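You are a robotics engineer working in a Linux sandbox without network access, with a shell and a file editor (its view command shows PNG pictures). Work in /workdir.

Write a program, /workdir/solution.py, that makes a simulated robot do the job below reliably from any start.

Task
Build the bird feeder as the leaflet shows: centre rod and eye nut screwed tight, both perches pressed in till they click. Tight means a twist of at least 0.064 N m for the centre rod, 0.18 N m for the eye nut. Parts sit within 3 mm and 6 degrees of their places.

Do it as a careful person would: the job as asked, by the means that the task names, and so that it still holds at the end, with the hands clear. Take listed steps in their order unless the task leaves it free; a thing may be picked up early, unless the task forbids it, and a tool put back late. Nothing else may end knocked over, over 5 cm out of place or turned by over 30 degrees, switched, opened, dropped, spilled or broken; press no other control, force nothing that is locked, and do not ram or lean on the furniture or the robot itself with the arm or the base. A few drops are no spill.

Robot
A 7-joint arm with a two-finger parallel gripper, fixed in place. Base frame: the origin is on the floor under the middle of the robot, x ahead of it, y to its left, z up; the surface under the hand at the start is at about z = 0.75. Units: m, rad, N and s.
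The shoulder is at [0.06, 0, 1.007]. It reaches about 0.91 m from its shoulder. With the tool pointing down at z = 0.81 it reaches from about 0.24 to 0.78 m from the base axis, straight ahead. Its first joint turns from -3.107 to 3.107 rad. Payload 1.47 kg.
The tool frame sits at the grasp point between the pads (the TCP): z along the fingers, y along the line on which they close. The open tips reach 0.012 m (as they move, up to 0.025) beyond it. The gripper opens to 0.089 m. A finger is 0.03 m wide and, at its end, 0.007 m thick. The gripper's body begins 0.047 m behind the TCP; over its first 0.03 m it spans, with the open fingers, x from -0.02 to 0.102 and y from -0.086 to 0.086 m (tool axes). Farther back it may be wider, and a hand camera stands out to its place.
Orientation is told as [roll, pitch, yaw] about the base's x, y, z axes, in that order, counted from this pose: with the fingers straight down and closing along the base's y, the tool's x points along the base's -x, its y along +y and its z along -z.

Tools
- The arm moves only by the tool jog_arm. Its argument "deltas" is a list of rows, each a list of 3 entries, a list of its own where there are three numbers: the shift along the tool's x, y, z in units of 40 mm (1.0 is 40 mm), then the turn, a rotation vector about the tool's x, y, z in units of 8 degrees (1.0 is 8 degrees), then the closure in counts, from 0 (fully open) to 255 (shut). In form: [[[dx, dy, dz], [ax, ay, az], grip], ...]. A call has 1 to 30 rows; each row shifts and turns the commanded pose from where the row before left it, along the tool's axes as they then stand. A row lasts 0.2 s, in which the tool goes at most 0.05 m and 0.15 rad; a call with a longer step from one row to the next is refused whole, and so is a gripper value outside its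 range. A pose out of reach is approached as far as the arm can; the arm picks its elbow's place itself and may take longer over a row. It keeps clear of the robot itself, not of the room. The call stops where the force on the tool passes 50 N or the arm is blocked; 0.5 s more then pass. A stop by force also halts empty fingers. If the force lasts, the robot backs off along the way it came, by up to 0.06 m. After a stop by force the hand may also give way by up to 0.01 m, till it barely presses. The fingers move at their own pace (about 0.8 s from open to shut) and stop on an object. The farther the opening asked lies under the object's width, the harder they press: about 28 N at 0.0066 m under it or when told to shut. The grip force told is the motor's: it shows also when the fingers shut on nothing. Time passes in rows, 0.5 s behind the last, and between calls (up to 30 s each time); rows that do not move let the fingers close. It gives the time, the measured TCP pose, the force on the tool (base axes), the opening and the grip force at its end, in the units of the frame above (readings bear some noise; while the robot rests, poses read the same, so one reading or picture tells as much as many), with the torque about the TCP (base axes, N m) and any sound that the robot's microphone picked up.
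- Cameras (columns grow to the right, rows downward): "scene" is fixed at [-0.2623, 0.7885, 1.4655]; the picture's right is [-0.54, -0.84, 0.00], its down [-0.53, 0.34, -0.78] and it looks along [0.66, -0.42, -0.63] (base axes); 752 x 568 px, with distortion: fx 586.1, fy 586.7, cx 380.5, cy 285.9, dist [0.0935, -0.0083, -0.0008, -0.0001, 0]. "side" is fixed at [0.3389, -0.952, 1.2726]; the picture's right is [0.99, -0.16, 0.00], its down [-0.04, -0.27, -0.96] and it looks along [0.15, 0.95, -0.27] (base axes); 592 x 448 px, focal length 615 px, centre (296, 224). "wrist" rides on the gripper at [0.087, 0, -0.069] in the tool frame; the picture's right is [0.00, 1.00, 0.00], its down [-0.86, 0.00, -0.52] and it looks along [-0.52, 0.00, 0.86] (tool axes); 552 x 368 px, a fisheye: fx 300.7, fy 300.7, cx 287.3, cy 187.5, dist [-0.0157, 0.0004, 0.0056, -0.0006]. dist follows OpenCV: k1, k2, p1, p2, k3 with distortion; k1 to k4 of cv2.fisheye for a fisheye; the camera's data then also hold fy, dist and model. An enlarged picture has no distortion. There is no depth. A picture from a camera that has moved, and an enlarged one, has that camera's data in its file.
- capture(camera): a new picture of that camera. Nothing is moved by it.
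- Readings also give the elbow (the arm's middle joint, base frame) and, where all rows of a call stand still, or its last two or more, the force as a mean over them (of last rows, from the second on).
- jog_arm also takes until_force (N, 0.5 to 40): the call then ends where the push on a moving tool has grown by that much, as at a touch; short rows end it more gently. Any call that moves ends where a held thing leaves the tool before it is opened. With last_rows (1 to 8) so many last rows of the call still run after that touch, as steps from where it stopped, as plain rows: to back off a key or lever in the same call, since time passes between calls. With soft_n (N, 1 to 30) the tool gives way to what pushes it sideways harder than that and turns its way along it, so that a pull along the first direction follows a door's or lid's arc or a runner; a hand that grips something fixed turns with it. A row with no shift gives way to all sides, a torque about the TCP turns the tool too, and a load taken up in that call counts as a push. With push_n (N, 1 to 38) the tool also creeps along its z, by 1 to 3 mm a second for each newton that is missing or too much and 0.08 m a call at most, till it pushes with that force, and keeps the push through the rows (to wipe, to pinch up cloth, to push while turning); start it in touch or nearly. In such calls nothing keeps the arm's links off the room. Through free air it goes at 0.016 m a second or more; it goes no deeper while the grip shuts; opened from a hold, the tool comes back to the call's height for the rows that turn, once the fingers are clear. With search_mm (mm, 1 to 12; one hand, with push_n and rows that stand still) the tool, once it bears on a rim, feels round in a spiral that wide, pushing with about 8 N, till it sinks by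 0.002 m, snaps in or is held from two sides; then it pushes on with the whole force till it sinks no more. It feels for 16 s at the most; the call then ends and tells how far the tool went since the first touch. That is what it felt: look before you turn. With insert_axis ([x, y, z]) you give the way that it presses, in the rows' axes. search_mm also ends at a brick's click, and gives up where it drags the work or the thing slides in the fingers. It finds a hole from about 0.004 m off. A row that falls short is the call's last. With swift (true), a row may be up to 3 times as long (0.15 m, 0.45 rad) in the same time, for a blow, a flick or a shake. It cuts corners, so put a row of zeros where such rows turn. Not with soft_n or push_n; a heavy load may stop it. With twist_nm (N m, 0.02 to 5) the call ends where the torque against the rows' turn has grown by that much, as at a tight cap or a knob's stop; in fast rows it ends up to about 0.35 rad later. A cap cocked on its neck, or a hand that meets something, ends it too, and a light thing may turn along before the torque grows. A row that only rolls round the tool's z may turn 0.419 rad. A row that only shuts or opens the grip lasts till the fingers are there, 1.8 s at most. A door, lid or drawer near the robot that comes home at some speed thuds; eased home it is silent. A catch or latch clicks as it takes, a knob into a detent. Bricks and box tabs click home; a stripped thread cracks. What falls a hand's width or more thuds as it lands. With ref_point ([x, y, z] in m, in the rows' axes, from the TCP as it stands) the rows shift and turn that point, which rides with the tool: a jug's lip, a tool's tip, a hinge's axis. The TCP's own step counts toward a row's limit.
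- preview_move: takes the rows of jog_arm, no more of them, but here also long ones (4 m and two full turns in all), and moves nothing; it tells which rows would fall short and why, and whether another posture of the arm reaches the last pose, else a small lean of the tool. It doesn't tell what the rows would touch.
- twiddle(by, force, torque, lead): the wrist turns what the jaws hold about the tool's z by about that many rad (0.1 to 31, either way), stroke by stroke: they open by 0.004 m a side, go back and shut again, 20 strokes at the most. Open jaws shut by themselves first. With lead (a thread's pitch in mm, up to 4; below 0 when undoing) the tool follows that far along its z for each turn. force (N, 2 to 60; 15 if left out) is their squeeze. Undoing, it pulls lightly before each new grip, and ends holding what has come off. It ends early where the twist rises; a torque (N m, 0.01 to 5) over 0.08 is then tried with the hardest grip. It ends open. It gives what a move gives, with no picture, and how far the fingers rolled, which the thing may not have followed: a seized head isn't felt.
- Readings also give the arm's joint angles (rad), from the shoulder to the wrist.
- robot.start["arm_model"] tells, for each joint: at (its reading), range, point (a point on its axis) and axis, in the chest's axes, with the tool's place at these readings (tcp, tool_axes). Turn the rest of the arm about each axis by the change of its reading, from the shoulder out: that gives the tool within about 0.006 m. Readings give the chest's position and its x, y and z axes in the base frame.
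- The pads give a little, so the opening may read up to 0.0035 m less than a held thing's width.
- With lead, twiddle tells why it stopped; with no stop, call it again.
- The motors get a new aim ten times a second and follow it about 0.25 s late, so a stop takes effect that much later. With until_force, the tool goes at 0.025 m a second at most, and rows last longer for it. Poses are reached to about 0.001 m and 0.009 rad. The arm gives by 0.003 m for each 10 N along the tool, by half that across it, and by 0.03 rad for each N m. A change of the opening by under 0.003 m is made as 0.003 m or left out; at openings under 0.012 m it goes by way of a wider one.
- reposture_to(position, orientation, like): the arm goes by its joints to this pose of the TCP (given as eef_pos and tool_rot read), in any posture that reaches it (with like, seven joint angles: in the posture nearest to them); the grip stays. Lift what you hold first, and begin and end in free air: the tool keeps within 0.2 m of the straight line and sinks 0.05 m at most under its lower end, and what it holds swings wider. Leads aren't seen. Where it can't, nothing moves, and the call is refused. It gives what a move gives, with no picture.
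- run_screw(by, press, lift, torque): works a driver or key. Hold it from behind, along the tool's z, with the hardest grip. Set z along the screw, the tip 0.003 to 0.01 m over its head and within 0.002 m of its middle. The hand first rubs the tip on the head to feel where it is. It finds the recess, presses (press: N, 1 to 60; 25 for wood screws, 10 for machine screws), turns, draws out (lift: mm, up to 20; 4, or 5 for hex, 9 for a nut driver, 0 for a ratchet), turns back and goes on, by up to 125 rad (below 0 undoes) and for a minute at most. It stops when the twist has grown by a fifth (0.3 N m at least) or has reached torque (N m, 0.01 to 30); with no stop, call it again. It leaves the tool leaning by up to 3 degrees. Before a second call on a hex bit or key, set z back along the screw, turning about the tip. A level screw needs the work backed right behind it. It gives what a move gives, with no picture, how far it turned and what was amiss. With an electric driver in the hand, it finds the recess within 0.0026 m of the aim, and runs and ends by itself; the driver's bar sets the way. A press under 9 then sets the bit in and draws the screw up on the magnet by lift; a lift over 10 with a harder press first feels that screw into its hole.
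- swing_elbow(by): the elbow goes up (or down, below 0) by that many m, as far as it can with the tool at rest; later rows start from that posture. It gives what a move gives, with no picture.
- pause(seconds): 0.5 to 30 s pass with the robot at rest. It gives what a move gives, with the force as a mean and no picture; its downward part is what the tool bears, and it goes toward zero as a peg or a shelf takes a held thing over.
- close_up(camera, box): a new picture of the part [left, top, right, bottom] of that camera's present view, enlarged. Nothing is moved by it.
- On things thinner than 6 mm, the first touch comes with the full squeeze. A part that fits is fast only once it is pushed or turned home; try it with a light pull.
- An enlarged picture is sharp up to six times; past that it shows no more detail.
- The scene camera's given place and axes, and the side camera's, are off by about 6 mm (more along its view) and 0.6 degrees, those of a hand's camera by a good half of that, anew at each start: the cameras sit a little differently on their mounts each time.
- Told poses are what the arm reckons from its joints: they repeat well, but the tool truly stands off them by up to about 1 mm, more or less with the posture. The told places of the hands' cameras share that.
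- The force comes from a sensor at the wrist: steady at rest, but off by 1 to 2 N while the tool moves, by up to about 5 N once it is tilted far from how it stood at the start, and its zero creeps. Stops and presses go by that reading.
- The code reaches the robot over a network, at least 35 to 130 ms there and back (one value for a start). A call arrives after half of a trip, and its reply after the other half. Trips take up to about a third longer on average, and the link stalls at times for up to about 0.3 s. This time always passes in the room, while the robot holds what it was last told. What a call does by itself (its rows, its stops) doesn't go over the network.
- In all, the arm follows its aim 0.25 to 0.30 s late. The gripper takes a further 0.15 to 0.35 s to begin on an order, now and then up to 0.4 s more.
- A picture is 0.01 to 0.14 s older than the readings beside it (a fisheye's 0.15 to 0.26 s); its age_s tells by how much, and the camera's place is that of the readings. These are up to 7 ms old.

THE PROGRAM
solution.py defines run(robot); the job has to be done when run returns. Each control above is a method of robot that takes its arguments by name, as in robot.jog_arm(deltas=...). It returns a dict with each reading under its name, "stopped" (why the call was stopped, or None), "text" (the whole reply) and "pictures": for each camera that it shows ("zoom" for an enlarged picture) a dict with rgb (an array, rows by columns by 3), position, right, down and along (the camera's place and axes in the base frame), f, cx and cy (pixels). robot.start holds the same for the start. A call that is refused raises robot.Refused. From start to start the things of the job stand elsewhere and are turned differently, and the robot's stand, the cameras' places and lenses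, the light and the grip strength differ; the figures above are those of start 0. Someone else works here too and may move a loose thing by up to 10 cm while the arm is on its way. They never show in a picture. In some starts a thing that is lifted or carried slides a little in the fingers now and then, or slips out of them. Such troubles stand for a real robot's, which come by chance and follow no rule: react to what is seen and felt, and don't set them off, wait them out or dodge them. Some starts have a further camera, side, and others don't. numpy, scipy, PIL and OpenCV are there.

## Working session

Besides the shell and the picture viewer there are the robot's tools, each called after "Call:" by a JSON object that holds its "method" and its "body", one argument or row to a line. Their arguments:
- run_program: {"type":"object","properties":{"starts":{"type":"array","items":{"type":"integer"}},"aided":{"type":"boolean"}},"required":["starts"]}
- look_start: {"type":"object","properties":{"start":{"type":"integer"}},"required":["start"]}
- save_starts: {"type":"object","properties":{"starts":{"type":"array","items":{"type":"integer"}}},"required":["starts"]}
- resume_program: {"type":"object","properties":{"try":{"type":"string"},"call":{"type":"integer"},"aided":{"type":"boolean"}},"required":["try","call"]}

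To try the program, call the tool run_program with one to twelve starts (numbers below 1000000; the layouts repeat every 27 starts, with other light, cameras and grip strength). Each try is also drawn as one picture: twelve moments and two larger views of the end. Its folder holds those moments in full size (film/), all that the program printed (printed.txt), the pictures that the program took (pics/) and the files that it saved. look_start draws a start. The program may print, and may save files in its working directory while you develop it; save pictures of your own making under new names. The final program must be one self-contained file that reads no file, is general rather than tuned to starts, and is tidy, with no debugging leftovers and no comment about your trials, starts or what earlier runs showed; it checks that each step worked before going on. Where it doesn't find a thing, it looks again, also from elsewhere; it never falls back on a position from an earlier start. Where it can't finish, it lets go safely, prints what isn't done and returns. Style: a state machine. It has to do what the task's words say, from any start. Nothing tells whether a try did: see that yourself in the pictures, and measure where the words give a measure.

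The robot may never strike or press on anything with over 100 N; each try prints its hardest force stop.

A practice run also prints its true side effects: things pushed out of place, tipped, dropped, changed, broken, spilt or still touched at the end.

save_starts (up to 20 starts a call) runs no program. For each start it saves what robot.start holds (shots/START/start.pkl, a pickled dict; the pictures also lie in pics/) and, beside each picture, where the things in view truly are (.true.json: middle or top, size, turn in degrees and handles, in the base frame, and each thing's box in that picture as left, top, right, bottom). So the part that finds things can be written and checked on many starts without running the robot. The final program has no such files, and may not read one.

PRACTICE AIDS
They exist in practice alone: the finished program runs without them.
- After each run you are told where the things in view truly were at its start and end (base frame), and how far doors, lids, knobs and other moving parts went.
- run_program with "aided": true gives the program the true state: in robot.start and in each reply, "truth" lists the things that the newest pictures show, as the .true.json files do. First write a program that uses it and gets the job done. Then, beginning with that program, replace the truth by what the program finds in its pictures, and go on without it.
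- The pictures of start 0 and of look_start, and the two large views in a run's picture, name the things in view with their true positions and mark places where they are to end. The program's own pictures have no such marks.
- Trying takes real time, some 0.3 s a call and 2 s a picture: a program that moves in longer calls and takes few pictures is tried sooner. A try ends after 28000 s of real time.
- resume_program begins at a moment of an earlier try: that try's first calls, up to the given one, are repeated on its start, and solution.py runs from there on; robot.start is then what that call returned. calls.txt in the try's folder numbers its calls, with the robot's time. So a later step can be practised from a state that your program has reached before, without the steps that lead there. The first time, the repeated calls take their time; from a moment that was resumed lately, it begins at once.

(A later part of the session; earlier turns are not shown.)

```bash
cd /workdir/dev; cat src/e_find.py; sed -n 200,347p src/b_shapes.py
```

```text
# ----------------------------------------------------------------------------------------------
# Finding things
# ----------------------------------------------------------------------------------------------
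def find_floor(views, height):
    """The pose of the board, from the wooden rectangle of the feeder floor, or None."""
    cell = 4.0
    xs, ys = np.meshgrid(np.arange(-100, 1000, cell), np.arange(-900, 900, cell))
    grid = np.stack([xs, ys, np.full_like(xs, height + FLOOR_TOP)], -1)
    offsets = np.stack(np.meshgrid(*[np.arange(-48, 49) * cell] * 2), -1)
    best = Sighting(None, 0.7, 0)
    for view in views:
        wood = cv2.remap(view.tint("wood"), view.project(grid).astype(np.float32), None, cv2.INTER_LINEAR)
        peaks = []
        for yaw in rad(np.arange(0, 180, 5)):
            outside = (np.abs(offsets @ turn(Z * yaw)[:2, :2]) - (120, 95)).max(-1)
            stencil = (outside < 0) - 0.7 * ((outside > 5) & (outside < 35))
            match = cv2.filter2D(wood, -1, stencil.astype(np.float32))
            row, column = np.unravel_index(match.argmax(), match.shape)
            peaks.append((match.max(), yaw, xs[row, column], ys[row, column]))
        _, yaw, x, y = max(peaks)
        seen = fit(FLOOR, shift(x, y, height) @ turn(Z * yaw), [view], (12, 12, 5, 0.3, 0.3, 4))
        if seen.share > best.share and view.shows(view.project(apply(seen.pose, FLOOR.corners))).mean() > 0.6:
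            best = seen
    return best.pose


def find_leaflet(views, board, others):
    """The pose of the leaflet in the board's frame, from its white border, or None."""
    left, right, _, top_left = np.array(LEAFLET.lines)[:, 0]
    along, up, shares = unit(right - left), unit(top_left - left), np.linspace(0.03, 0.97, 12)[:, None]
    border = np.concatenate([left + shares * (right - left), left + shares * (top_left - left),
                             right + shares * (top_left - left)])
    inward = np.repeat([up, along, -along], len(shares), axis=0)
    feet = np.mgrid[-280:281:10, 150:421:6, TABLE_TOP:TABLE_TOP + 1].reshape(3, -1).T

    def contrast(view, pose):
        sides = [apply(board, feet[:, None] + apply(pose, border + step * inward)) for step in (7, -7)]
        inner, outer = (np.log(view.colours(points).min(-1) + 20) for points in sides)
        return np.nan_to_num(np.clip(inner - outer, -0.7, 0.7)).mean(1)

    poses = [turn(Z * yaw) for yaw in rad(range(-30, 31, 3))]
    contrasts = np.array([np.mean([contrast(view, pose) for view in views], axis=0) for pose in poses])
    pose, foot = np.unravel_index(contrasts.argmax(), contrasts.shape)
    seen = fit(LEAFLET, board @ shift(feet[foot]) @ poses[pose], views, (12, 12, 2, 1, 0.3, 3), others)
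    return inverse(board) @ seen.pose if contrasts.max() > 0.12 and seen.share > 0.3 else None


@functools.cache
class Sketch:
    """Points on the outlines and the faces of a shape, counted from its middle, as seen from many directions."""

    def __init__(self, shape):
        index = np.arange(200) + 0.5
        self.directions = pointing(2.39996 * index, np.arccos(1 - index / 100)).T
        sides = [self.side(shape, direction) for direction in self.directions]
        self.points, self.runs, self.lengths = (np.array(column, np.float32) for column in zip(*sides))
        self.edges = self.runs.shape[1]

    @staticmethod
    def side(shape, direction):
        """Points on the visible outlines and faces, the directions of those outlines, and their length."""
        eye = shape.centre + 400 * direction
        lines = shape.outline(eye)
        runs = lines[:, 1] - lines[:, 0]
        index, share = along_lines(np.linalg.norm(runs, axis=1) / 1.5)
        points = lines[index, 0] + share * runs[index]
        lengths = (np.linalg.norm(np.cross(runs, direction), axis=1) / np.bincount(index))[index]
        lengths *= shape.entry(eye, points, -0.25) == 1
        edges = spread_evenly(lengths, 64)
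        behind = np.mgrid[-1.3:1.3:70j, -1.3:1.3:70j, -1:0].reshape(3, -1).T * shape.radius
        behind = apply(frame(shape.centre, Y + 0.1 * X, direction), behind)
        shares = shape.entry(eye, behind)
        spots = spread_evenly(shares < 1, 32)
        spots = eye + shares[spots, None] * (behind[spots] - eye)
        return np.concatenate([points[edges], spots]) - shape.centre, runs[index[edges]], lengths.sum()

    def facing(self, turns, towards):
        """For each turn of the shape, the index of the side that faces that way."""
        return ((towards[..., None, :] @ turns)[:, 0] @ self.directions.T).argmax(1)


class Evidence:
    """What a picture shows that no known thing accounts for: edges, sorted by their direction, and a colour."""

    TURNS = 8
    BLURS = (3.5, 1.8, 0.9)

    def __init__(self, view, kind, things, bench):
        distance = np.linalg.norm(view.on_level(view.size / 2, bench.level) - view.eye)
        self.view = view = view.reduced(1.8 * distance)
        self.scale = view.focal / distance
        self.pixels = np.dstack(np.meshgrid(*map(np.arange, view.size))).astype(np.float32)
        far = view.eye + 2000 * view.rays(self.pixels[1::3, 1::3])
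        depth = 2000 * first_hit([*things, *view.blockers], view.eye, far.reshape(-1, 3)).reshape(far.shape[:2])
        self.depth = cv2.resize(depth.astype(np.float32), view.size.tolist(), interpolation=cv2.INTER_NEAREST)
        blocked = self.covered(view.blockers + [thing for thing in things if thing[0] is LEAFLET])
        blocked |= ~bench.holds(view.on_level(self.pixels, bench.level))

        alike = self.covered([thing for thing in things if thing[0] in bench.coloured(kind.colour)])
        if kind.colour in ("blue", "grey"):
            alike |= ~self.covered(things)
            on_table = apply(inverse(bench.board), view.on_level(self.pixels, bench.level + TABLE_TOP))
            blocked |= on_table[..., 1] < TABLE_EDGE
        tint = cv2.morphologyEx(view.tint(kind.colour), cv2.MORPH_CLOSE, np.ones((3, 3), np.uint8))
        weight = {"grey": 0.1, "blue": 0.3}.get(kind.colour, 0.6)
        self.colour = weight * np.where(blocked | alike & (tint > 0.5), 0, 2 * tint - 1)
        self.clear = kind is PANE

        edges, self.along = self.sharp_edges()
        self.fresh = np.zeros(edges.shape, bool)
        self.edges = np.zeros((len(self.BLURS), self.TURNS, *edges.shape), np.float16)
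        for k, known in enumerate(self.known_edges(things) | blocked):
            fresh = edges * np.maximum(np.cos(2 * self.along - 2 * np.pi * k / self.TURNS), 0) ** 3 * ~known
            self.fresh |= fresh > 0.4
            clutter = 0.12 + np.minimum(cv2.blur(fresh, (61, 61)) * 4 * self.scale, 0.3)
            for level, blur in enumerate(np.multiply(self.BLURS, self.scale)):
                near = np.tanh(4 * blur * cv2.GaussianBlur(fresh, (0, 0), blur)) - clutter
                self.edges[level, k] = np.where(known, np.maximum(near, 0), near)

    def covered(self, things):
        masks = [self.view.silhouette(shape, pose) for shape, pose in things] + [np.zeros(self.depth.shape, np.uint8)]
        return cv2.dilate(np.max(masks, axis=0), np.ones((5, 5), np.uint8)) > 0

    def sharp_edges(self):
        """How much each pixel is the crest of a sharp edge, from 0 to 1, and the direction of that edge."""
        tones = 2 * self.view.tones - self.view.tones.mean(2, keepdims=True)
        slopes, broad = (np.gradient(image, axis=1) + 1j * np.gradient(image, axis=0)
                         for image in (tones, cv2.GaussianBlur(tones, (0, 0), 2.5)))
        tensor = (slopes ** 2).mean(2)
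        strength, across = np.sqrt(np.abs(tensor)), np.angle(tensor) / 2
        step = np.dstack([np.cos(across), np.sin(across)])
        beside = np.maximum(*(cv2.remap(strength, self.pixels + side * step, None, cv2.INTER_LINEAR) for side in SIDES))
        sharp = np.maximum(((slopes - broad) * slopes.conj()).real.mean(2) / (strength + 1e-6), 0)
        faint = max(0.025, 3.5 * np.median(sharp))
        return (strength >= beside) * sharp ** 4 / (sharp ** 4 + faint ** 4), across + np.pi / 2

    def known_edges(self, things):
        """For each direction, where the picture is bound to have edges."""
        view, masks = self.view, np.zeros((self.TURNS, *self.depth.shape), np.uint8)
        for shape, pose in things:
            lines = apply(pose, shape.outline(apply(inverse(pose), view.eye)))
            runs = lines[:, 1] - lines[:, 0]
            index, share = along_lines(np.linalg.norm(runs, axis=1) / 1.5)
            rows, columns, seen = self.find(apply(inverse(view.pose), lines[index, 0] + share * runs[index]))
            directions = self.direction(np.diff(view.project(lines), axis=1)[index[seen], 0])
            for near in range(-2, 3):
                masks[(directions + near) % self.TURNS, rows[seen], columns[seen]] = 1
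        width = 2 * round(2 * self.scale) + 1
        return np.array([cv2.dilate(mask, np.ones((width, width), np.uint8)) for mask in masks], bool)

    def direction(self, runs):
        return np.rint(np.arctan2(runs[..., 1], runs[..., 0]) * (self.TURNS / np.pi)).astype(int) % self.TURNS

    def find(self, points):
        """The rows and columns of points in the camera's frame, and whether they are in sight."""
        view = self.view
        pixels = (points[..., :2] * (view.focal / np.maximum(points[..., 2:], 1)) + view.centre + 0.5).astype(int)
        columns, rows = (np.clip(pixels[..., k], 0, view.size[k] - 1) for k in (0, 1))
        shown = (columns == pixels[..., 0]) & (rows == pixels[..., 1])
        return rows, columns, shown & (points[..., 2] < self.depth[rows, columns] + 4)

    def merit(self, sketch, turns, centres, level):
        """For each pose, the length of its outline times how well the edges and the colour bear it out.

        A clear pane is only bound to show its colour where it faces up.
        """
        view, edges = self.view, slice(sketch.edges)
        sides = sketch.facing(turns, view.eye - centres)
        into_view = (turns.transpose(0, 2, 1) @ view.pose[:3, :3]).astype(np.float32)
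        points = sketch.points[sides] @ into_view + apply(inverse(view.pose), centres).astype(np.float32)[:, None]
        runs = sketch.runs[sides] @ into_view
        directions = self.direction(runs[..., :2] * points[:, edges, 2:] - points[:, edges, :2] * runs[..., 2:])
        rows, columns, seen = self.find(points)
        outline = self.edges[level][directions, rows[:, edges], columns[:, edges]] * seen[:, edges]
        faces = (self.colour[rows, columns] * seen)[:, sketch.edges:]
        if self.clear:
            faces = np.maximum(faces, -0.4 * turns[:, 2, 1:2] ** 2)
        return (outline.mean(1, dtype=float) + faces.mean(1)) * sketch.lengths[sides]


class Hunt:
    """Looks in pictures for a part that may lie in any way, by breeding poses that account for the evidence."""

    def __init__(self, part, views, bench):
        self.part, self.kind, self.shape, self.views, self.bench = part, part.kind, part.shape, views, bench
        self.seats = [bench.board @ seat for seat in (*part.seats(), *(nook.settled for nook in part.kind.nooks))]
        self.sketch, self.others = Sketch(part.shape), bench.things(part)
        self.relief = Relief(bench.board, self.others)
        self.evidence = [Evidence(view, part.kind, self.others, bench) for view in views]

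    def floating(self, turns, centres):
        """How high each pose hovers over the things under it."""
        under = self.sketch.points[self.sketch.facing(turns, -Z)] @ turns.transpose(0, 2, 1) + centres[:, None]
        heights = self.relief.heights(under)
        overhead = heights > under[..., 2].max(1, keepdims=True) + 10
        return (under[..., 2] - np.where(overhead, self.bench.level, heights)).min(1)

    def merit(self, turns, centres, level):
        merit = sum(evidence.merit(self.sketch, turns, centres, level) for evidence in self.evidence)
        return merit * (1 - 0.02 * np.minimum(np.abs(self.floating(turns, centres)), 20))

    def seeds(self, evidence, near, count):
        """Poses, at rest or propped up, that each lay one point of the outline along a fresh edge."""
        view, sketch = evidence.view, self.sketch
        fresh = evidence.fresh
        pixels, along = evidence.pixels[fresh], evidence.along[fresh]
        odds = np.exp(4 * cv2.dilate(evidence.colour, np.ones((5, 5), np.uint8))[fresh])
        if near is not None:
            distances = np.linalg.norm(view.on_level(pixels, near[2]) - near, axis=1)
            odds /= 1 + (distances / (self.shape.radius + 40)) ** 4
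        chosen = CHANCE.choice(len(odds), count, p=odds.astype(float) / odds.sum(dtype=float))
        pixels, along = pixels[chosen], along[chosen]
        rays = view.rays(pixels)
        normals = np.cross(rays, view.rays(pixels + np.column_stack([np.cos(along), np.sin(along)])))

        tilts = CHANCE.choice([0, 0, 0.2, 0.45, 2], (count, 1)) * (1, 1, 0)
        rests = CHANCE.choice([rest[:3, :3] for rest in self.kind.rests], count)
        turns = random_turns(np.tile(9 * Z, (count, 1))) @ random_turns(tilts) @ rests
        picked = sketch.facing(turns, -rays), CHANCE.integers(sketch.edges, size=count)
        runs = turned(turns, sketch.runs[picked])
        level = np.linalg.norm(normals[:, :2], axis=1) * np.linalg.norm(runs[:, :2], axis=1) + 1e-12
        swings = np.arccos(np.clip(-normals[:, 2] * runs[:, 2] / level, -1, 1)) * CHANCE.choice(SIDES, count)
        turns = Rotation.from_rotvec(np.outer(heading(normals.T) - heading(runs.T) + swings, Z)).as_matrix() @ turns
        centres = view.on_level(pixels, self.bench.level + 20) - turned(turns, sketch.points[picked])
        for _ in range(2):
            centres -= rays * (self.floating(turns, centres) / np.minimum(rays[:, 2], -0.2))[:, None]
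        return turns, centres

    def varied(self, turns, centres, size):
        """Poses a little off these: turned about a point of the shape, shifted, or moved along a line of sight."""
        count = len(turns)
        sizes = size * np.exp(0.7 * CHANCE.normal(size=(count, 1)))
        tilted, shifted, sighted = CHANCE.random((3, count, 1)) < 0.6
        pivots = turned(turns, CHANCE.choice(self.sketch.points.reshape(-1, 3), count))
        swings = random_turns(sizes / self.shape.radius * (Z + tilted * (1.5, 1.5, 0)))
        sights = centres - CHANCE.choice([view.eye for view in self.views], count)
        sights *= CHANCE.normal(size=(count, 1)) / np.linalg.norm(sights, axis=1, keepdims=True)
        shifts = 0.6 * shifted * CHANCE.normal(size=(count, 3)) + 1.5 * sighted * sights
        return swings @ turns, centres + pivots - turned(swings, pivots) + sizes * shifts

    def unalike(self, turns, centres, merit, count, distance):
        """The indices of the best poses, of which few lie within this distance of one another."""
        order = np.argsort(-merit)
        places = np.column_stack([centres, (turns * np.ptp(self.shape.bounds, axis=0) / 2).reshape(-1, 9)])[order]
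        crowded = np.triu(cdist(places, places) < distance, 1).sum(0) > 1
        return order[~crowded][:count]

    def breed(self, near, guesses):
        """The best poses that are left when many have been varied again and again, and the worse ones dropped."""
        seeds = [(np.array([pose[:3, :3]]), apply(pose, [self.shape.centre])) for pose in guesses]
        for evidence in self.evidence:
            for _ in range(6 * evidence.fresh.any()):
                turns, centres = self.seeds(evidence, near, 3300)
                best = np.argsort(-evidence.merit(self.sketch, turns, centres, 0))[:150 // len(self.views)]
                seeds.append((turns[best], centres[best]))
        if not seeds:
            return []
        turns, centres = (np.concatenate(column) for column in zip(*seeds))
        for keep, level, size in ((600, 0, 4), (300, 0, 4), (150, 1, 3), (60, 1, 2), (24, 2, 1.2)):
            merit = self.merit(turns, centres, level)
            best = self.unalike(turns, centres, merit, keep, 2.5 * size)
            turns, centres, merit = turns[best], centres[best], merit[best]
            for _ in range(5):
                brood = 3000 // len(merit)
                young = self.varied(np.repeat(turns, brood, 0), np.repeat(centres, brood, 0), size)
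                rated = self.merit(*young, level)
                best = rated.reshape(-1, brood).argmax(1) + brood * np.arange(len(merit))
                better = rated[best] > merit
                turns[better], centres[better], merit[better] = (values[best[better]] for values in (*young, rated))
        return [frame(centres[k] - turns[k] @ self.shape.centre, *turns[k].T[1:]) for k in np.argsort(-merit)]

    def fitted(self, pose, spread):
        centre = apply(pose, self.shape.centre)
        views = [view for view in self.views if view.shows(view.project(centre))]
        seen = fit(self.shape, pose, views, spread, self.others, inverse(pose) @ shift(centre))
        merit = self.merit(np.array([seen.pose[:3, :3]]), apply(seen.pose, [self.shape.centre]), 1)[0]
        fullness = merit / max(len(views), 1) / self.sketch.lengths.mean()
        seated = seen.share > 0.72 and fullness > 0.1 and any(self.part.near(seen.pose, seat) for seat in self.seats)
        return Find(seen.pose, merit * seen.share, fullness, seen.share, seated)

    def finds(self, near=None, guesses=()):
        """The likeliest poses of the part, the best first.

        One that is at rest is preferred a little, and a clear fit in a seat, which may hide much of it, a lot.
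        """
        poses = []
        for pose in self.breed(near, guesses) if self.views else ():
            if len(poses) < 4 and all(np.dot(self.kind.error(pose, other), (1, 30)) > 8 for other in poses):
                poses.append(pose)
        finds = [self.fitted(self.kind.squared(pose), (1, 1, 1.5, 2, 2, 2)) for pose in [*poses, *guesses]]
        flat = [self.fitted(self.bench.laid_flat(self.kind, find.pose), (1.5, 1.5, 0.3, 0.2, 0.2, 3)) for find in finds]
        finds += [find._replace(merit=1.1 * find.merit) for find in flat]
        finds += [find for seat in self.seats if (find := self.fitted(seat, (3, 3, 3, 4, 4, 4))).seated]
        return sorted(finds, key=lambda find: -find.merit * (1 + 2 * find.seated))


Find = collections.namedtuple("Find", "pose merit fullness share seated")


def read_mark(mark, pose, views, others):
    """The pose, turned about if the dark hollows of the mark are on the other side; None if no close view tells."""
    sides = [(unit(apply(inverse(side), view.eye) - mark.tracks.mean((0, 1))), side, view)
             for side in (pose, pose @ mark.about) for view in views if np.linalg.norm(view.eye - pose[:3, 3]) < 500]
    for sight, side, view in sorted(sides, key=lambda item: -item[0] @ mark.facing):
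        facing = sight @ mark.facing
        away = (mark.tracks[:, 1] - mark.tracks[:, 0]) @ unit(sight - facing * mark.facing) < 0.3
        points = apply(side, mark.tracks[away])
        tones = np.log(np.maximum(view.colours(points) @ (1, 1, -1.4), 0) + 20)
        rises = (tones[:, 4:] - tones[:, :-4]).max(1)
        rises = rises[np.isfinite(rises) & view.sees(points[:, 5], others)]
        if facing > 0.55 and len(rises) >= 8:
            trace("mark", facing, np.median(rises))
            if not 0.16 < np.median(rises) < 0.28:
                return side if np.median(rises) > 0.2 else side @ mark.about
    return None


            return pose
        return pose @ turn(self.axis * np.arctan2(-pose[2, 1], pose[2, :3] @ np.cross(self.axis, Y)))


def turns_about(axis, count):
    return [turn(axis * 2 * np.pi * k / count) for k in range(count)]


def slab_twins(height):
    return [about(height / 2 * Z, np.pi * axis) for axis in (0 * X, Z, X, Y)]


def on_end(slot, yaw, length, height, leans):
    """The nook of a slab that stands on its end in a slot; it is let go at the first lean and sinks to the second."""
    upright = shift(-height / 2, 0, length / 2) @ turn(Y * rad(90))
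    return Stop(*(shift(*slot) @ turn(Z * rad(yaw)) @ turn(-X * rad(lean)) @ upright for lean in leans))


UPRIGHT, ON_SIDE, ON_END = np.eye(4), turn(X * rad(90)), turn(-Y * rad(90))

ROD = Kind(rod_shape(), "grey", turns_about(Z, 24), [UPRIGHT, ON_SIDE],
           grips(Y, 12, (0, 0, 80)) + spare_grips(Y, 12, np.outer((60, 78, 42, 95, 25), Z)), axis=Z)

WEDGE_RESTS = [UPRIGHT, ON_END, ON_SIDE, turn(X * rad(124.6)), DOWN]
WEDGE = Kind(wedge_shape(), "wood", turns_about(Z, 2), WEDGE_RESTS, joined(
    [corner_grips(Y, 36, (x, 0, 6.5), lean, cost=x / 60) for x in (22, 30, 37) for lean in (15, 25, 35, 45)]
    + [grips(Y, 36, (x, 0, 6), cost=x / 40) for x in (0, 25)]
    + [grips(Y, 36, (x, 0, 14), lean, depth=6, cost=1) for x, lean in ((24, 70), (24, 90), (24, 135), (0, 180))]
    + [grips(Z, 36, (x, 0, 18), side * lean, depth=depth, cost=1)
       for side in SIDES for x, lean, depth in ((-24, 45, 4), (-24, 60, 4), (0, 90, 2), (0, 90, 8))]
    + [spare_grips(Y, 36, [(0, 0, 11), (20, 0, 11), (36, 0, 11)], FULL),
       spare_grips(Z, 36, [(14, 0, 18), (34, 0, 18)], FULL)]))

GABLE_RESTS = [UPRIGHT, DOWN, ON_END, inverse(ON_END)] + [turn(X * rad(tilt)) for tilt in (90, -90, 149.8, -149.8)]
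GROOVES = Mark(HALF_TURN, X, np.array([[(6, y + side * step, z) for step in range(-4, 8)]
                                       for y in (-34, 34) for z in range(35, 86, 5) for side in SIDES]))
GABLE = Kind(gable_shape(), "wood", [UPRIGHT], GABLE_RESTS, joined(
    [grips(X, 12, (0, y, z), lean, cost=abs(y) / 60 + (z - 80) / 30)
     for y in (-18, 0, 18) for z in (80, 86, 92) for lean in (-20, 0, 20)]
    + [grips(X, 12, (0, y, z), lean, cost=2) for y in (-15, 0, 15) for z in (66, 78) for lean in (-40, -30, 30, 40)]
    + [spare_grips(X, 12, [(0, 0, 55), *ring((0, 0, 55), 28, X, 8)], FULL[:1]),
       spare_grips(Y, 60, [(0, 0, 3), (0, 0, 6), (3, 0, 5), (-3, 0, 5)])]), mark=GROOVES)
BEHIND_WALL = grips(Y, 0, (-22, 0, 85))

PANE = Kind(Shape().box(0, 0, 0, 107, 3, 60), "blue", slab_twins(60), [ON_SIDE], joined(
    [corner_grips(Y, 3, (x, 0, z), lean, cost=abs(x) / 60 + (z - 40) / 20 + 2 * (lean > 36))
     for x in (0, 14, 22, 28) for z in (40, 45, 50) for lean in (0, 12, 24, 36, 48)]
    + [spare_grips(Y, 3, [(0, 0, 30), (20, 0, 30), (0, 0, 48), (40, 0, 30), (25, 0, 48), (42, 0, 48)], FULL[:1]),
       spare_grips(Z, 60, [(x, y, 30) for x in (0, 18, 36) for y in (0, 1.1)])]),
    nooks=[on_end((x, 59 * np.cos(rad(yaw)), 6), yaw, 107, 60, (6, 15)) for x in (0, -25, 25) for yaw in (0, 180)])

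TROUGH = Kind(Shape().box(0, 0, 0, 124, 6, 28), "green", slab_twins(28), [UPRIGHT, ON_SIDE], joined(
    [grips(Y, 6, (x, 0, 10 + 16 * np.sin(rad(lean))), lean, cost=(x - 66) / 4)
     for x in (66, 68, 70) for lean in (15, 20, 25, 30)]
    + [spare_grips(Y, 6, [(x, 0, z) for x in (0, 25, 50) for z in (14, 20)], FULL),
       spare_grips(Z, 28, [(x, y, 14) for x in (0, 22, 44) for y in (0, 2.4)])]),
    nooks=[on_end((x, y, 4), 0, 124, 28, (2, 7)) for y in (-95, -135) for x in (270, 300, 330)])

MOUTH = Mark(shift(0, 0, 32) @ DOWN, Z, np.stack([ring(32 * Z, radius) for radius in range(9, 19)], 1))
CUP = Kind(cup_shape(), "gold", turns_about(Z, 24), [UPRIGHT, ON_SIDE, DOWN], joined(
    [grips(Y, 34, (0, 0, 14))]
    + [corner_grips(Y, 34, (x, 0, 11.5), lean, cost=0.3)
       for x, lean in ((15, 15), (13, 28), (11, 36), (8, 45), (5, 54), (3, 62))]
    + [grips(Y, 34, (0, 0, 16), lean, depth=depth) for lean, depth in ((90, 9), (135, 4), (180, 4))]
    + [grips(Z, 32, (0, 0, 16), depth=9, cost=0.5), spare_grips(Y, 34, np.outer((16, 24, 8), Z), FULL)]),
    axis=Z, mark=MOUTH)

PERCH = Kind(Shape().cylinder(-85 * X, 85 * X, 4.5), "wood",
             [half @ roll for half in turns_about(Z, 2) for roll in turns_about(X, 36)], [UPRIGHT],
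             grips(Y, 9, (0, 0, 0), depth=6) + grips(Y, 9, (0, 0, 0), depth=3.5, cost=1)
             + spare_grips(Y, 9, np.outer((0, 25, 50, 72), X)), axis=X)
ON_PERCH = grips(X, 0, (0, 0, 0), depth=-4.5) + grips(Y, 0, (0, 0, 0), depth=-4.5, cost=2)

ROOF = Kind(roof_shape(), "green", turns_about(Z, 2), [UPRIGHT, ON_END, turn(-X * rad(138))], [
    grip._replace(skew=about(41.5 * Z, X * rad(skew)))
    for x in (0, 20, 40, 60) for lean in (0, 12, 24, 36) for skew in (0, -7, 7, -14, 14)
    for grip in corner_grips(Y, 16, (x, 0, 41.5), lean, cost=x / 40 + abs(skew) / 2)]
    + spare_grips(Y, 16, [(x, 0, 48) for x in (0, 35, 68)], FULL[1:])
    + spare_grips((0, 0.504, 0.864), 5.6, [(x, 45, 14.4) for x in (0, 30, -30, 62, -62)], FULL))

NUT = Kind(nut_shape(), "gold", turns_about(Z, 2), [UPRIGHT, turn(X * rad(102.5))], joined(
    [grips(Y, 5.6, (0, 0, 19))]
    + [grips(X, 32.8, (0, 0, 30.3), lean, depth=edge, aside=edge - 16, cost=5 - edge)
       for lean in (35, 42, 50, 58, 65) for edge in (3.2, 4, 5)]
    + [grips((np.cos(roll), np.sin(roll), 0), 18, (0, 0, -3), 90, depth=depth, cost=7 - depth)
       for roll in rad([-15, 0, 15]) for depth in (7, 4)]
    + [spare_grips(across, 18, [8 * Z], [(7, 0, 0), *SCANT[1:5]]) for across in ring((0, 0, 0), 1, count=12)[:6]]
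    + [spare_grips(X, 32.8, [30.3 * Z], SCANT[:5]), spare_grips(Y, 5.6, [30.3 * Z], FULL),
       spare_grips(Z, 46.7, [23.35 * Z], SCANT[:2] + SCANT[3:5] + [(5, side * 7, 0.7) for side in SIDES])]),
    shaky=[ON_SIDE @ turn(Z * roll) for roll in rad([0, -27, 27])])


class Part:
    """One part: where it is to end, and where it is thought to be, both in the board's frame.

    On its way down it can first touch at `entry` above its place, and it is let go at `release` above it.
    A part with a thread is tight at `twist`, in N m. In a seat it can tilt by about `sway` degrees round its x.
    It keeps the grips that have failed on it, and the places where it has lain for another grip.
    """

    def __init__(self, name, kind, place, entry, release=0.0, rack=None, twist=0.0):
        self.name, self.kind, self.shape = name, kind, kind.shape
        self.place, self.release, self.rim, self.twist = place, release, entry - release, twist
        self.pose = self.rack = rack
        self.sway = 0.1 if kind is TROUGH else 3.0
        self.fast = self.fitted = self.doubted = False
        self.fumbled, self.visited = [], []

    def offset(self):
        return apply(self.pose, self.shape.centre) - apply(self.place, self.shape.centre)

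    def near(self, pose, seat):
        """Whether a pose is about that of a seat, which is the part's place or its rack."""
        return seat is not None and np.less(self.kind.error(pose, seat), (20, np.inf if self.twist else rad(12))).all()

    def seats(self):
        return [self.place] if self.rack is None else [self.place, self.rack]

    def seated(self, pose):
        return any(self.near(pose, seat) for seat in self.seats())

    def engaged(self):
        """Whether it has been put on its thread or its clips."""
        return np.linalg.norm(self.offset()[:2]) < 4 and self.offset()[2] < self.release + 3

    def sits(self):
        distance, angle = self.kind.error(self.pose, self.place)
        return distance < 2.4 and angle < rad(5)


def kit():
    """The parts in the leaflet's order."""
    return [Part("centre rod", ROD, shift(0, 0, 6.5), 15, 6, rack=shift(-175, -105, 0), twist=0.064),
            Part("seed wedge", WEDGE, shift(0, 0, 6), 147, 7),
            Part("first gable wall", GABLE, shift(56, 0, 6) @ HALF_TURN, 12, rack=shift(-255, -10, 4) @ HALF_TURN),
            Part("second gable wall", GABLE, shift(-56, 0, 6), 12, rack=shift(-335, -10, 4)),
            Part("first pane", PANE, shift(0, 34, 32), 69, rack=shift(-295, 83, 4)),
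            Part("second pane", PANE, shift(0, -34, 32), 69, rack=shift(-295, 123, 4)),
            Part("first trough board", TROUGH, shift(0, 59, 6), 12, 5, rack=shift(300, -95, 4)),
            Part("second trough board", TROUGH, shift(0, -59, 6), 12, 5, rack=shift(300, -135, 4)),
            Part("first seed cup", CUP, shift(94, 0, 6), 12, 1),
            Part("second seed cup", CUP, shift(-94, 0, 6), 12, 1),
            Part("first perch", PERCH, shift(0, 84.2, 30.5), 6.5, 3.5, rack=shift(310, -9, 12.5)),
            Part("second perch", PERCH, shift(0, -84.2, 30.5), 6.5, 3.5, rack=shift(310, -45, 12.5)),
            Part("roof", ROOF, shift(0, 0, 82.3), 38),
            Part("eye nut", NUT, shift(0, 0, 139.5), 14, 6, twist=0.18)]
```

```bash
cd /workdir/runs; ls | tail -8; grep -n "poke\|SETBACK\|NOTE\|plan" 038*/trace.txt | cut -c1-170 | head -120
```

```text
034_start2718
034_start2719
034_start2720
034_start2722
035_start2719
036_start2719
037_start2718
038_start2720
2:    plan 15.12 False True 28 [44  0 14] [-0.97 -0.26  0.  ] 0.00 [0.16 0.99 0.06] [ 1.    0.03 -0.  ]
11:    poke 0.0 8.28 [0.11 0.69 8.3  0.4  0.07 0.04] [-0.5 -0.4  1.1] 27.90 stopped in row 13: t
12:    poke -0.7 8.18 [ 0.03  1.8   8.17  0.4  -0.04  0.01] [-0.2 -0.5  0.7] 27.90 stopped in row 9: th
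13:    poke 0.7 7.98 [-0.17  0.59  7.97  0.4  -0.04  0.01] [-0.7 -0.4  1.1] 27.90 stopped in row 9: th
14:    poke -1.4 8.08 [ 0.12  2.9   8.07  0.4  -0.04  0.01] [-0.4 -0.4  1. ] 27.90 stopped in row 9: th
15:    poke 1.4 7.98 [ 0.14 -0.1   7.97  0.4  -0.04  0.01] [-0.6 -0.2  0.5] 27.90 stopped in row 10: t
16:    poke -2.1 8.28 [-0.09  3.6   8.27  0.4  -0.04  0.01] [-0.6 -0.5  1.1] 27.90 stopped in row 11: t
17:    poke 2.1 8.08 [ 0.32 -0.61  8.1   0.4   0.07  0.04] [-0.6 -0.3  1. ] 27.90 stopped in row 11: t
18:    poke -2.8 7.98 [-0.09  4.19  7.96  0.4  -0.04  0.01] [-0.6 -0.4  0.9] 27.90 stopped in row 11: t
19:    poke 2.8 8.28 [ 0.05 -1.1   8.28  0.4  -0.04  0.01] [-0.7 -0.4  1. ] 27.90 stopped in row 11: t
20:    poke -3.5 8.08 [ 0.1   5.3   8.06  0.4  -0.04  0.01] [-0.6 -0.5  1. ] 27.90 stopped in row 12: t
21:    poke 3.5 8.18 [ 0.33 -2.01  8.21  0.4   0.07  0.04] [-0.7 -0.2  1. ] 27.90 stopped in row 12: t
22:    poke -4.2 8.08 [-0.5   5.39  8.06  0.4  -0.04  0.01] [-0.5 -0.6  0.9] 27.90 stopped in row 13: t
23:    poke 4.2 8.28 [ 0.03 -2.71  8.31  0.4   0.07  0.04] [-0.5 -0.5  1.1] 27.90 stopped in row 13: t
24:    SETBACK it does not find the slot
28:    NOTE mended False [286.   -92.84  65.96]
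34:    NOTE mended False [286.   -92.84  65.96]
39:    poke 0.0 7.98 [-0.19  0.76  7.99  0.28  0.07  0.04] [-0.2 -0.4  0.8] 27.90 stopped in row 12: t
40:    poke -0.7 7.87 [-0.4   2.13  7.89  0.17  0.07  0.04] [-0.5 -0.4  1. ] 27.90 stopped in row 8: th
41:    poke 0.7 8.18 [-0.09  0.46  8.19  0.28  0.07  0.04] [-0.3 -0.5  0.9] 27.90 stopped in row 8: th
42:    poke -1.4 7.98 [-0.21  2.86  7.99  0.28  0.07  0.04] [-0.6 -0.4  1. ] 27.90 stopped in row 9: th
43:    poke 1.4 8.08 [-0.11  0.16  8.12  0.28  0.18  0.06] [-0.4 -0.5  0.8] 27.90 stopped in row 10: t
44:    poke -2.1 7.78 [-0.81  3.96  7.79  0.28  0.07  0.04] [-0.4 -0.3  0.9] 27.90 stopped in row 11: t
45:    poke 2.1 8.18 [-0.18 -0.8   8.19  0.22  0.07  0.04] [-0.6 -0.6  1. ] 27.90 stopped in row 11: t
46:    poke -2.8 8.08 [-0.22  4.9   8.08  0.22  0.07  0.04] [-0.5 -0.4  0.8] 27.90 stopped in row 11: t
47:    poke 2.8 8.06 [-0.12 -3.32  8.03 -0.23 -0.15  0.1 ] [-0.1 -0.3  0.3] 27.90 stopped in row 12: t
48:    poke -3.5 7.76 [-0.37  3.37  7.71 -0.23 -0.15  0.1 ] [-0.4 -0.3  0.8] 27.90 stopped in row 13: t
49:    poke 3.5 8.06 [ 0.58 -3.62  8.03 -0.23 -0.15  0.1 ] [-0.7 -0.3  1.2] 27.90 stopped in row 12: t
50:    poke -4.2 7.86 [-0.07  3.68  7.81 -0.23 -0.15  0.1 ] [-0.3 -0.4  0.8] 27.90 stopped in row 14: t
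51:    poke 4.2 8.16 [ 0.69 -5.12  8.13 -0.23 -0.15  0.1 ] [-0.3 -0.4  0.8] 27.90 stopped in row 13: t
52:    SETBACK it does not find the slot
56:    NOTE mended False [286.   -92.84  65.96]
59:    SETBACK it slipped out of the fingers
67:    plan 14.76 False True 28 [ 0  0 14] [ 0.5  -0.87  0.  ] 0.00 [-0.  1. -0.] [-1.    0.03  0.  ]
76:    poke 0.0 8.30 [ 0.37  0.78  8.24 -0.16  0.23  0.35] [-1.5 -2.1  3.2] 27.90 stopped in row 12: t
77:    poke -0.7 8.10 [ 0.07  1.27  8.04 -0.16  0.23  0.35] [-1.6 -2.2  3.1] 27.90 stopped in row 8: th
78:    poke 0.7 8.50 [ 0.08 -0.13  8.44 -0.16  0.23  0.35] [-1.6 -1.9  3.1] 27.90 stopped in row 8: th
79:    poke -1.4 8.00 [ 0.06  2.77  7.94 -0.16  0.23  0.35] [-1.7 -2.   3.5] 27.90 stopped in row 9: th
80:    poke 1.4 8.40 [ 0.19 -0.83  8.34 -0.16  0.23  0.35] [-1.3 -2.3  3.1] 27.90 stopped in row 10: t
81:    poke -2.1 8.15 [-0.14  2.31  8.19  0.01 -0.19 -0.04] [-1.5 -1.9  3.1] 27.90 stopped in row 10: t
82:    poke 2.1 8.55 [ 1.02 -2.21  8.6   0.01 -0.19 -0.15] [-1.5 -2.2  3.6] 27.90 stopped in row 10: t
83:    poke -2.8 8.05 [ 0.56  2.31  8.09  0.01 -0.19 -0.04] [-1.6 -2.2  3.3] 27.90 stopped in row 11: t
84:    poke 2.8 8.45 [ 0.19 -2.69  8.5   0.01 -0.19 -0.04] [-1.6 -2.1  3.2] 27.90 stopped in row 11: t
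85:    poke -3.5 8.45 [ 0.77  3.89  8.48  0.01 -0.19 -0.15] [-1.7 -2.1  3.4] 27.90 stopped in row 12: t
86:    poke 3.5 8.25 [ 0.21 -2.7   8.3   0.01 -0.19 -0.1 ] [-1.9 -2.   3.7] 27.90 stopped in row 12: t
87:    poke -4.2 8.45 [ 0.96  5.59  8.48  0.01 -0.19 -0.15] [-1.7 -1.9  3.1] 27.90 stopped in row 13: t
88:    poke 4.2 8.48 [-0.44 -3.59  8.46  0.13  0.11 -0.13] [-1.6 -2.2  3.4] 27.90 stopped in row 13: t
89:    SETBACK it does not find the slot
95:    poke 0.0 0.84 [-0.25  0.85  0.8   0.03  0.19 -0.18] [-0.4 -0.4 -0.1] 27.90 stopped in row 18: t
100:    plan 14.15 False True 28 [ 0.   2.4 14. ] [-0.5  -0.87  0.  ] 0.00 [0. 1. 0.] [ 1.    0.03 -0.  ]
109:    poke 0.0 8.20 [ 0.12  0.06  8.21 -0.19  0.05  0.06] [-1.5 -1.9  3.4] 27.90 stopped in row 12: t
110:    poke -0.7 8.20 [-0.52  1.03  8.21 -0.19  0.05  0.18] [-1.6 -2.   3.2] 27.90 stopped in row 8: th
111:    poke 0.7 8.30 [-0.02  0.04  8.31 -0.19  0.05  0.18] [-1.5 -1.9  3.3] 27.90 stopped in row 8: th
112:    poke -1.4 8.14 [-0.23  1.76  8.16 -0.08  0.11  0.16] [-1.2 -1.7  3.3] 27.90 stopped in row 9: th
113:    poke 1.4 8.20 [-0.31 -0.67  8.21 -0.19  0.05  0.18] [-1.5 -1.9  3.2] 27.90 stopped in row 9: th
114:    poke -2.1 8.00 [-0.5   3.16  8.   -0.19  0.05  0.06] [-1.6 -1.8  3.4] 27.90 stopped in row 10: t
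115:    poke 2.1 8.38 [ 0.66 -1.52  8.45  0.32  0.26 -0.4 ] [-1.3 -1.9  3.5] 27.90 stopped in row 10: t
116:    poke -2.8 7.98 [ 0.69  3.05  8.04  0.32  0.26 -0.28] [-1.7 -2.1  3.5] 27.90 stopped in row 11: t
117:    poke 2.8 8.08 [ 0.67 -2.52  8.15  0.32  0.26 -0.4 ] [-1.6 -2.   3.7] 27.90 stopped in row 11: t
118:    poke -3.5 0.24 [ 0.8   4.23  0.3   0.21  0.29 -0.35] [-1.7 -2.2  3.1] 27.90 stopped in row 17: t
123:    plan 5.59 True False 6 [68.  0. 18.] [-0.5   0.   -0.87] 0.00 [ 0.99  0.13 -0.  ] [ 0. -0.  1.]
126:    SETBACK the fingers did not get it
134:    plan 6.16 True False 6 [68.  0. 18.] [-0.5   0.   -0.87] 0.00 [ 0.99  0.13 -0.01] [ 0. -0.  1.]
137:    SETBACK the fingers did not get it
145:    plan 8.56 True False 6 [68.  0. 18.] [-0.5   0.   -0.87] 0.00 [0.99 0.13 0.  ] [ 0. -0.  1.]
150:    NOTE put back
155:    plan 9.09 True False 6 [68.  0. 18.] [-0.5   0.   -0.87] 0.00 [0.99 0.13 0.  ] [ 0. -0.  1.]
```

```bash
cd /workdir/dev; sed -n 1,200p src/b_shapes.py
```

```text
# ----------------------------------------------------------------------------------------------
# The kit and the gripper. The board's frame lies on its top, under the middle of the feeder floor;
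# x points to the rack of the trough boards. A part's frame lies in the middle of its foot.
# ----------------------------------------------------------------------------------------------
FLOOR_TOP = 18.0
TABLE_TOP = -12.0
TABLE_EDGE = -204.0
GROOVE_LIP = 97.8
WIDE_OPEN = 88.8
SIDES = (-1, 1)
DOWN = turn(np.pi * Y)
HALF_TURN = turn(np.pi * Z)
PADS = shift(10 * Z)


def floor_shape():
    shape = Shape().box(0, 0, 0, 240, 190, FLOOR_TOP, drawn=False)
    shape.loop(rectangle(0, 0, FLOOR_TOP, 240.6, 190.6)).loop(rectangle(0, 0, FLOOR_TOP, 88.4, 36.4))
    for side in SIDES:
        shape.loop(rectangle(side * 56, 0, FLOOR_TOP, 12.4, 60.4))
        shape.loop(rectangle(0, side * 59, FLOOR_TOP, 124.4, 6.4))
        shape.loop(ring((side * 94, 0, FLOOR_TOP), 17.2, count=36))
    return shape


def fittings_shape():
    """The racks, rests, pegs and fences on the board, and the clips on the floor."""
    shape = Shape().box(-295, -10, 0, 106, 75, 15.3).box(-295, 103, 0, 122, 58, 13.5).box(300, -115, 0, 138, 58, 11)
    shape.box(-175, 40, 0, 5, 5, 8, drawn=False).box(-175, -105, 0, 5, 5, 15, drawn=False)
    for side in SIDES:
        shape.loop(rectangle(-295 + side * 40, -10, 15.3, 12.9, 60.8))
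        shape.loop(rectangle(-295, 103 + side * 20, 13.5, 109.5, 4))
        shape.loop(rectangle(300, -115 + side * 20, 11, 126, 7))
        shape.box(side * 127, 0, 0, 11.6, 113.6, 8.3).box(0, side * 102, 0, 144, 11.6, 8.3)
        for other in SIDES:
            shape.box(side * 50, other * 84.2, FLOOR_TOP, 5.5, 15.9, 14)
            shape.box(310 + side * 50, -27 + other * 18, 0, 6, 17, 14, drawn=False)
    return shape


def leaflet_shape():
    """The leaflet on its easel, with the middle of its foot as origin."""
    top = 300 * np.array([0, np.sin(rad(30)), np.cos(rad(30))])
    face = np.array([(-211, 0, 0), (211, 0, 0), top + 211 * X, top - 211 * X])
    return Shape().loop(face).hull(face, face[2:] * (1, 1.3, 0))


def rod_shape():
    shape = Shape().cylinder((0, 0, 0), (0, 0, 105), 5.9).cylinder((0, 0, 105), (0, 0, 146), 3, ends=False)
    return shape.loop(ring((0, 0, 147), 2.25, count=12))


def across_y(x, profile):
    """The outline, at this x, of which the profile gives the half with y above zero."""
    return [(x, y, z) for y, z in profile] + [(x, -y, z) for y, z in profile[::-1]]


def wedge_shape():
    return Shape().prism(across_y(-44, [(18, 0), (18, 21.5), (8, 36)]), 88 * X).loop(ring((0, 0, 36), 6.5))


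def gable_shape():
    shape = Shape().prism(across_y(-6, [(45, 12), (45, 86.5), (8, 108)]), 12 * X).box(0, 0, 0, 12, 60, 12)
    for side in SIDES:
        shape.loop(np.array([(6, side * y, z) for y, z in [(32.15, 25.4), (35.85, 25.4), (35.85, 91.8), (32.15, 94)]]))
    return shape


def cup_shape():
    return Shape().cylinder((0, 0, 0), (0, 0, 32), 17).loop(ring((0, 0, 32), 15, count=32))


def roof_shape():
    shape = Shape().box(0, 0, 33, 164, 16, 24, drawn=False).loop(rectangle(0, 0, 57, 164, 16))
    for side in SIDES:
        plate = [(8, 39.2), (64, 6.7), (63.6, 0), (8, 32.8)]
        shape.prism([(-82, side * y, z) for y, z in plate], 164 * X)
        shape.lines += [((end * 82, side * 8, 39.2), (end * 82, side * 8, 57)) for end in SIDES]
    return shape.loop(ring((0, 0, 57), 3.4, count=12))


def nut_shape():
    shape = Shape().cylinder((0, 0, 0), (0, 0, 16), 9)
    bends = ring((0, 0, 30.3), 13.6, Y, 12)
    for a, b in zip(bends, np.roll(bends, 1, axis=0)):
        shape.cylinder(a, b, 2.8, ends=False)
    return shape.loop(ring((0, 0, 0), 3, count=12))


def tip_depth(gap):
    """How far the finger tips reach beyond the tool's origin."""
    return np.sqrt(55 ** 2 - (gap / 2 - 9) ** 2) - 30.1


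@functools.cache
def hand_shape(gap):
    """The gripper with its camera and the wrist, in the tool's frame."""
    shape = Shape()
    swing = turn(-X * (np.arcsin((gap / 2 - 9) / 55) + np.arcsin(9 / 55)))
    finger, knuckle = shift(0, gap / 2, tip_depth(gap)), shift(0, 35, -91) @ swing
    links = [(finger, 16, [(0, 0), (6.3, 0), (6.3, -39), (0, -39)]),
             (finger, 8, [(6, -6), (13.2, -8.3), (13.2, -40), (6, -40)]),
             (finger, 14, [(5, -40), (14, -41), (16.5, -44), (16.5, -52), (5, -52)]),
             (finger, 10, [(11, -41), (13, -41), (25, -55), (32, -57), (32, -67), (20, -67)]),
             (knuckle, 6, [(-14, 58), (16, 55), (17, 49), (7, 0), (-7, 0)]),
             (shift(0, 20, -76) @ swing, 14, [(-14, 54), (-4, 54), (6, 0), (-6, 0)])]
    for pose, half_width, profile in links:
        outline = apply(pose, [(-half_width, y, z) for y, z in profile])
        for side in SIDES:
            shape.prism(outline * (1, side, 1), 2 * half_width * X, drawn=False)
    shape.hull(rectangle(4.5, 0, -47, 49, 104), rectangle(0, 0, -155, 74, 104))
    shape.box(-43.5, 0, -120, 23, 60, 40, drawn=False)
    shape.hull(rectangle(92, 0, -66, 34, 26), rectangle(92, 0, -100, 34, 26), rectangle(37, 0, -122, 6, 26))
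    shape.hull(ring((0, 0, -155), 54, count=8), ring((0, 0, -215), 54, count=8))
    return shape.hull(ring((0, 0, -215), 54, count=8), ring((0, 0, -250), 90, count=8), ring((0, 0, -330), 90, count=8))


FLOOR, FITTINGS, LEAFLET = floor_shape(), fittings_shape(), leaflet_shape()
BOARD = Shape().box(0, -5, TABLE_TOP, 820, 330, -TABLE_TOP)
BOARD.lines += [((x, TABLE_EDGE, TABLE_TOP), (x + 200, TABLE_EDGE, TABLE_TOP)) for x in range(-600, 600, 200)]


Grip = collections.namedtuple("Grip", "pose width cost point skew spare", defaults=[np.eye(4), False])
Mark = collections.namedtuple("Mark", "about facing tracks")
Stop = collections.namedtuple("Stop", "put settled")


def joined(lists):
    return [item for items in lists for item in items]


def grips(across, width, point, lean=0, depth=0.0, aside=0.0, cost=0.0):
    """The two tool poses, in a part's frame, whose pads close along `across` on a point.

    The point lies `depth` behind the tips and `aside` off the pads' middle. Without lean (degrees), the
    fingers point down the part's z, or along its x if they close along z.
    """
    upright = frame(point, across, -Z if abs(across[2]) < 0.5 else X)
    pose = upright @ turn(Y * rad(lean)) @ shift(aside, 0, depth - tip_depth(width))
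    return [Grip(pose, width, cost, point), Grip(pose @ HALF_TURN, width, cost, point)]


def corner_grips(across, width, corner, lean, cost=0.0):
    """Grips by the place of the pads' lowest corner, or without lean by the middle of their tips."""
    return grips(across, width, corner, lean, aside=16 * np.sign(lean), cost=cost)


FULL = [(9, 0, 0), (4.5, 0, 1)]
SCANT = FULL + [(2, 0, 3)] + [(depth, side * (16 - depth), 8 / depth) for depth in (3.5, 2.3, 1.5) for side in SIDES]


def spare_grips(across, width, points, holds=SCANT, cost=2.0):
    """Grips from all round on points, of which the first are the best, for a part that lies awkwardly.

    Each hold gives a depth, how far aside, and a cost.
    """
    return [grip._replace(spare=True) for rank, point in enumerate(points) for lean in range(0, 360, 15)
            for depth, aside, more in holds
            for grip in grips(across, width, point, lean, depth, aside, cost + 0.4 * rank + more)]


class Kind:
    """A sort of part: its shape and colour, the turns that leave it alike, how it rests, and its grips.

    A round part has an axis. A mark tells apart two poses with the same outline: its tracks lead out of a dark
    hollow in steps of 1 mm. A part that can't stand on its end by itself has nooks on the board that hold it up.
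    It may be found in a shaky rest, but is not left in one.
    """

    def __init__(self, shape, colour, twins, rests, grips, axis=None, mark=None, nooks=(), shaky=()):
        self.shape, self.colour, self.twins, self.offered = shape, colour, twins, grips
        self.plain_grips = [grip for grip in grips if not grip.spare]
        self.rests = [raised(rest, -apply(rest, shape.corners)[:, 2].min()) for rest in (*rests, *shaky)]
        self.steady_rests = self.rests[:len(rests)]
        self.axis, self.mark, self.nooks = axis, mark, nooks

    def grips(self):
        """The plain grips, and those of the spare ones in which nothing but the pads comes near the part."""
        return [grip for grip in self.offered if not grip.spare
                or hand_shape(round(grip.width + 4)).room(self.shape, inverse(grip.pose), 1.0) >= 1.0]

    def headings(self, rest, count):
        """A resting pose turned about the vertical, in all the ways that differ."""
        poses = []
        for pose in turns_about(Z, count):
            if not any(self.error(pose @ rest, other)[1] < 0.01 for other in poses):
                poses.append(pose @ rest)
        return poses

    def error(self, pose, place):
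        """How far the part's middle is from that of a place, and how much it is turned from it."""
        likeness = max(np.trace(place[:3, :3].T @ pose[:3, :3] @ twin[:3, :3]) for twin in self.twins)
        distance = np.linalg.norm(apply(pose, self.shape.centre) - apply(place, self.shape.centre))
        return distance, np.arccos(np.clip((likeness - 1) / 2, -1, 1))

    def squared(self, pose):
        """The same pose, with a round part rolled so that its y is level."""
        if self.axis is None:
            return pose
```

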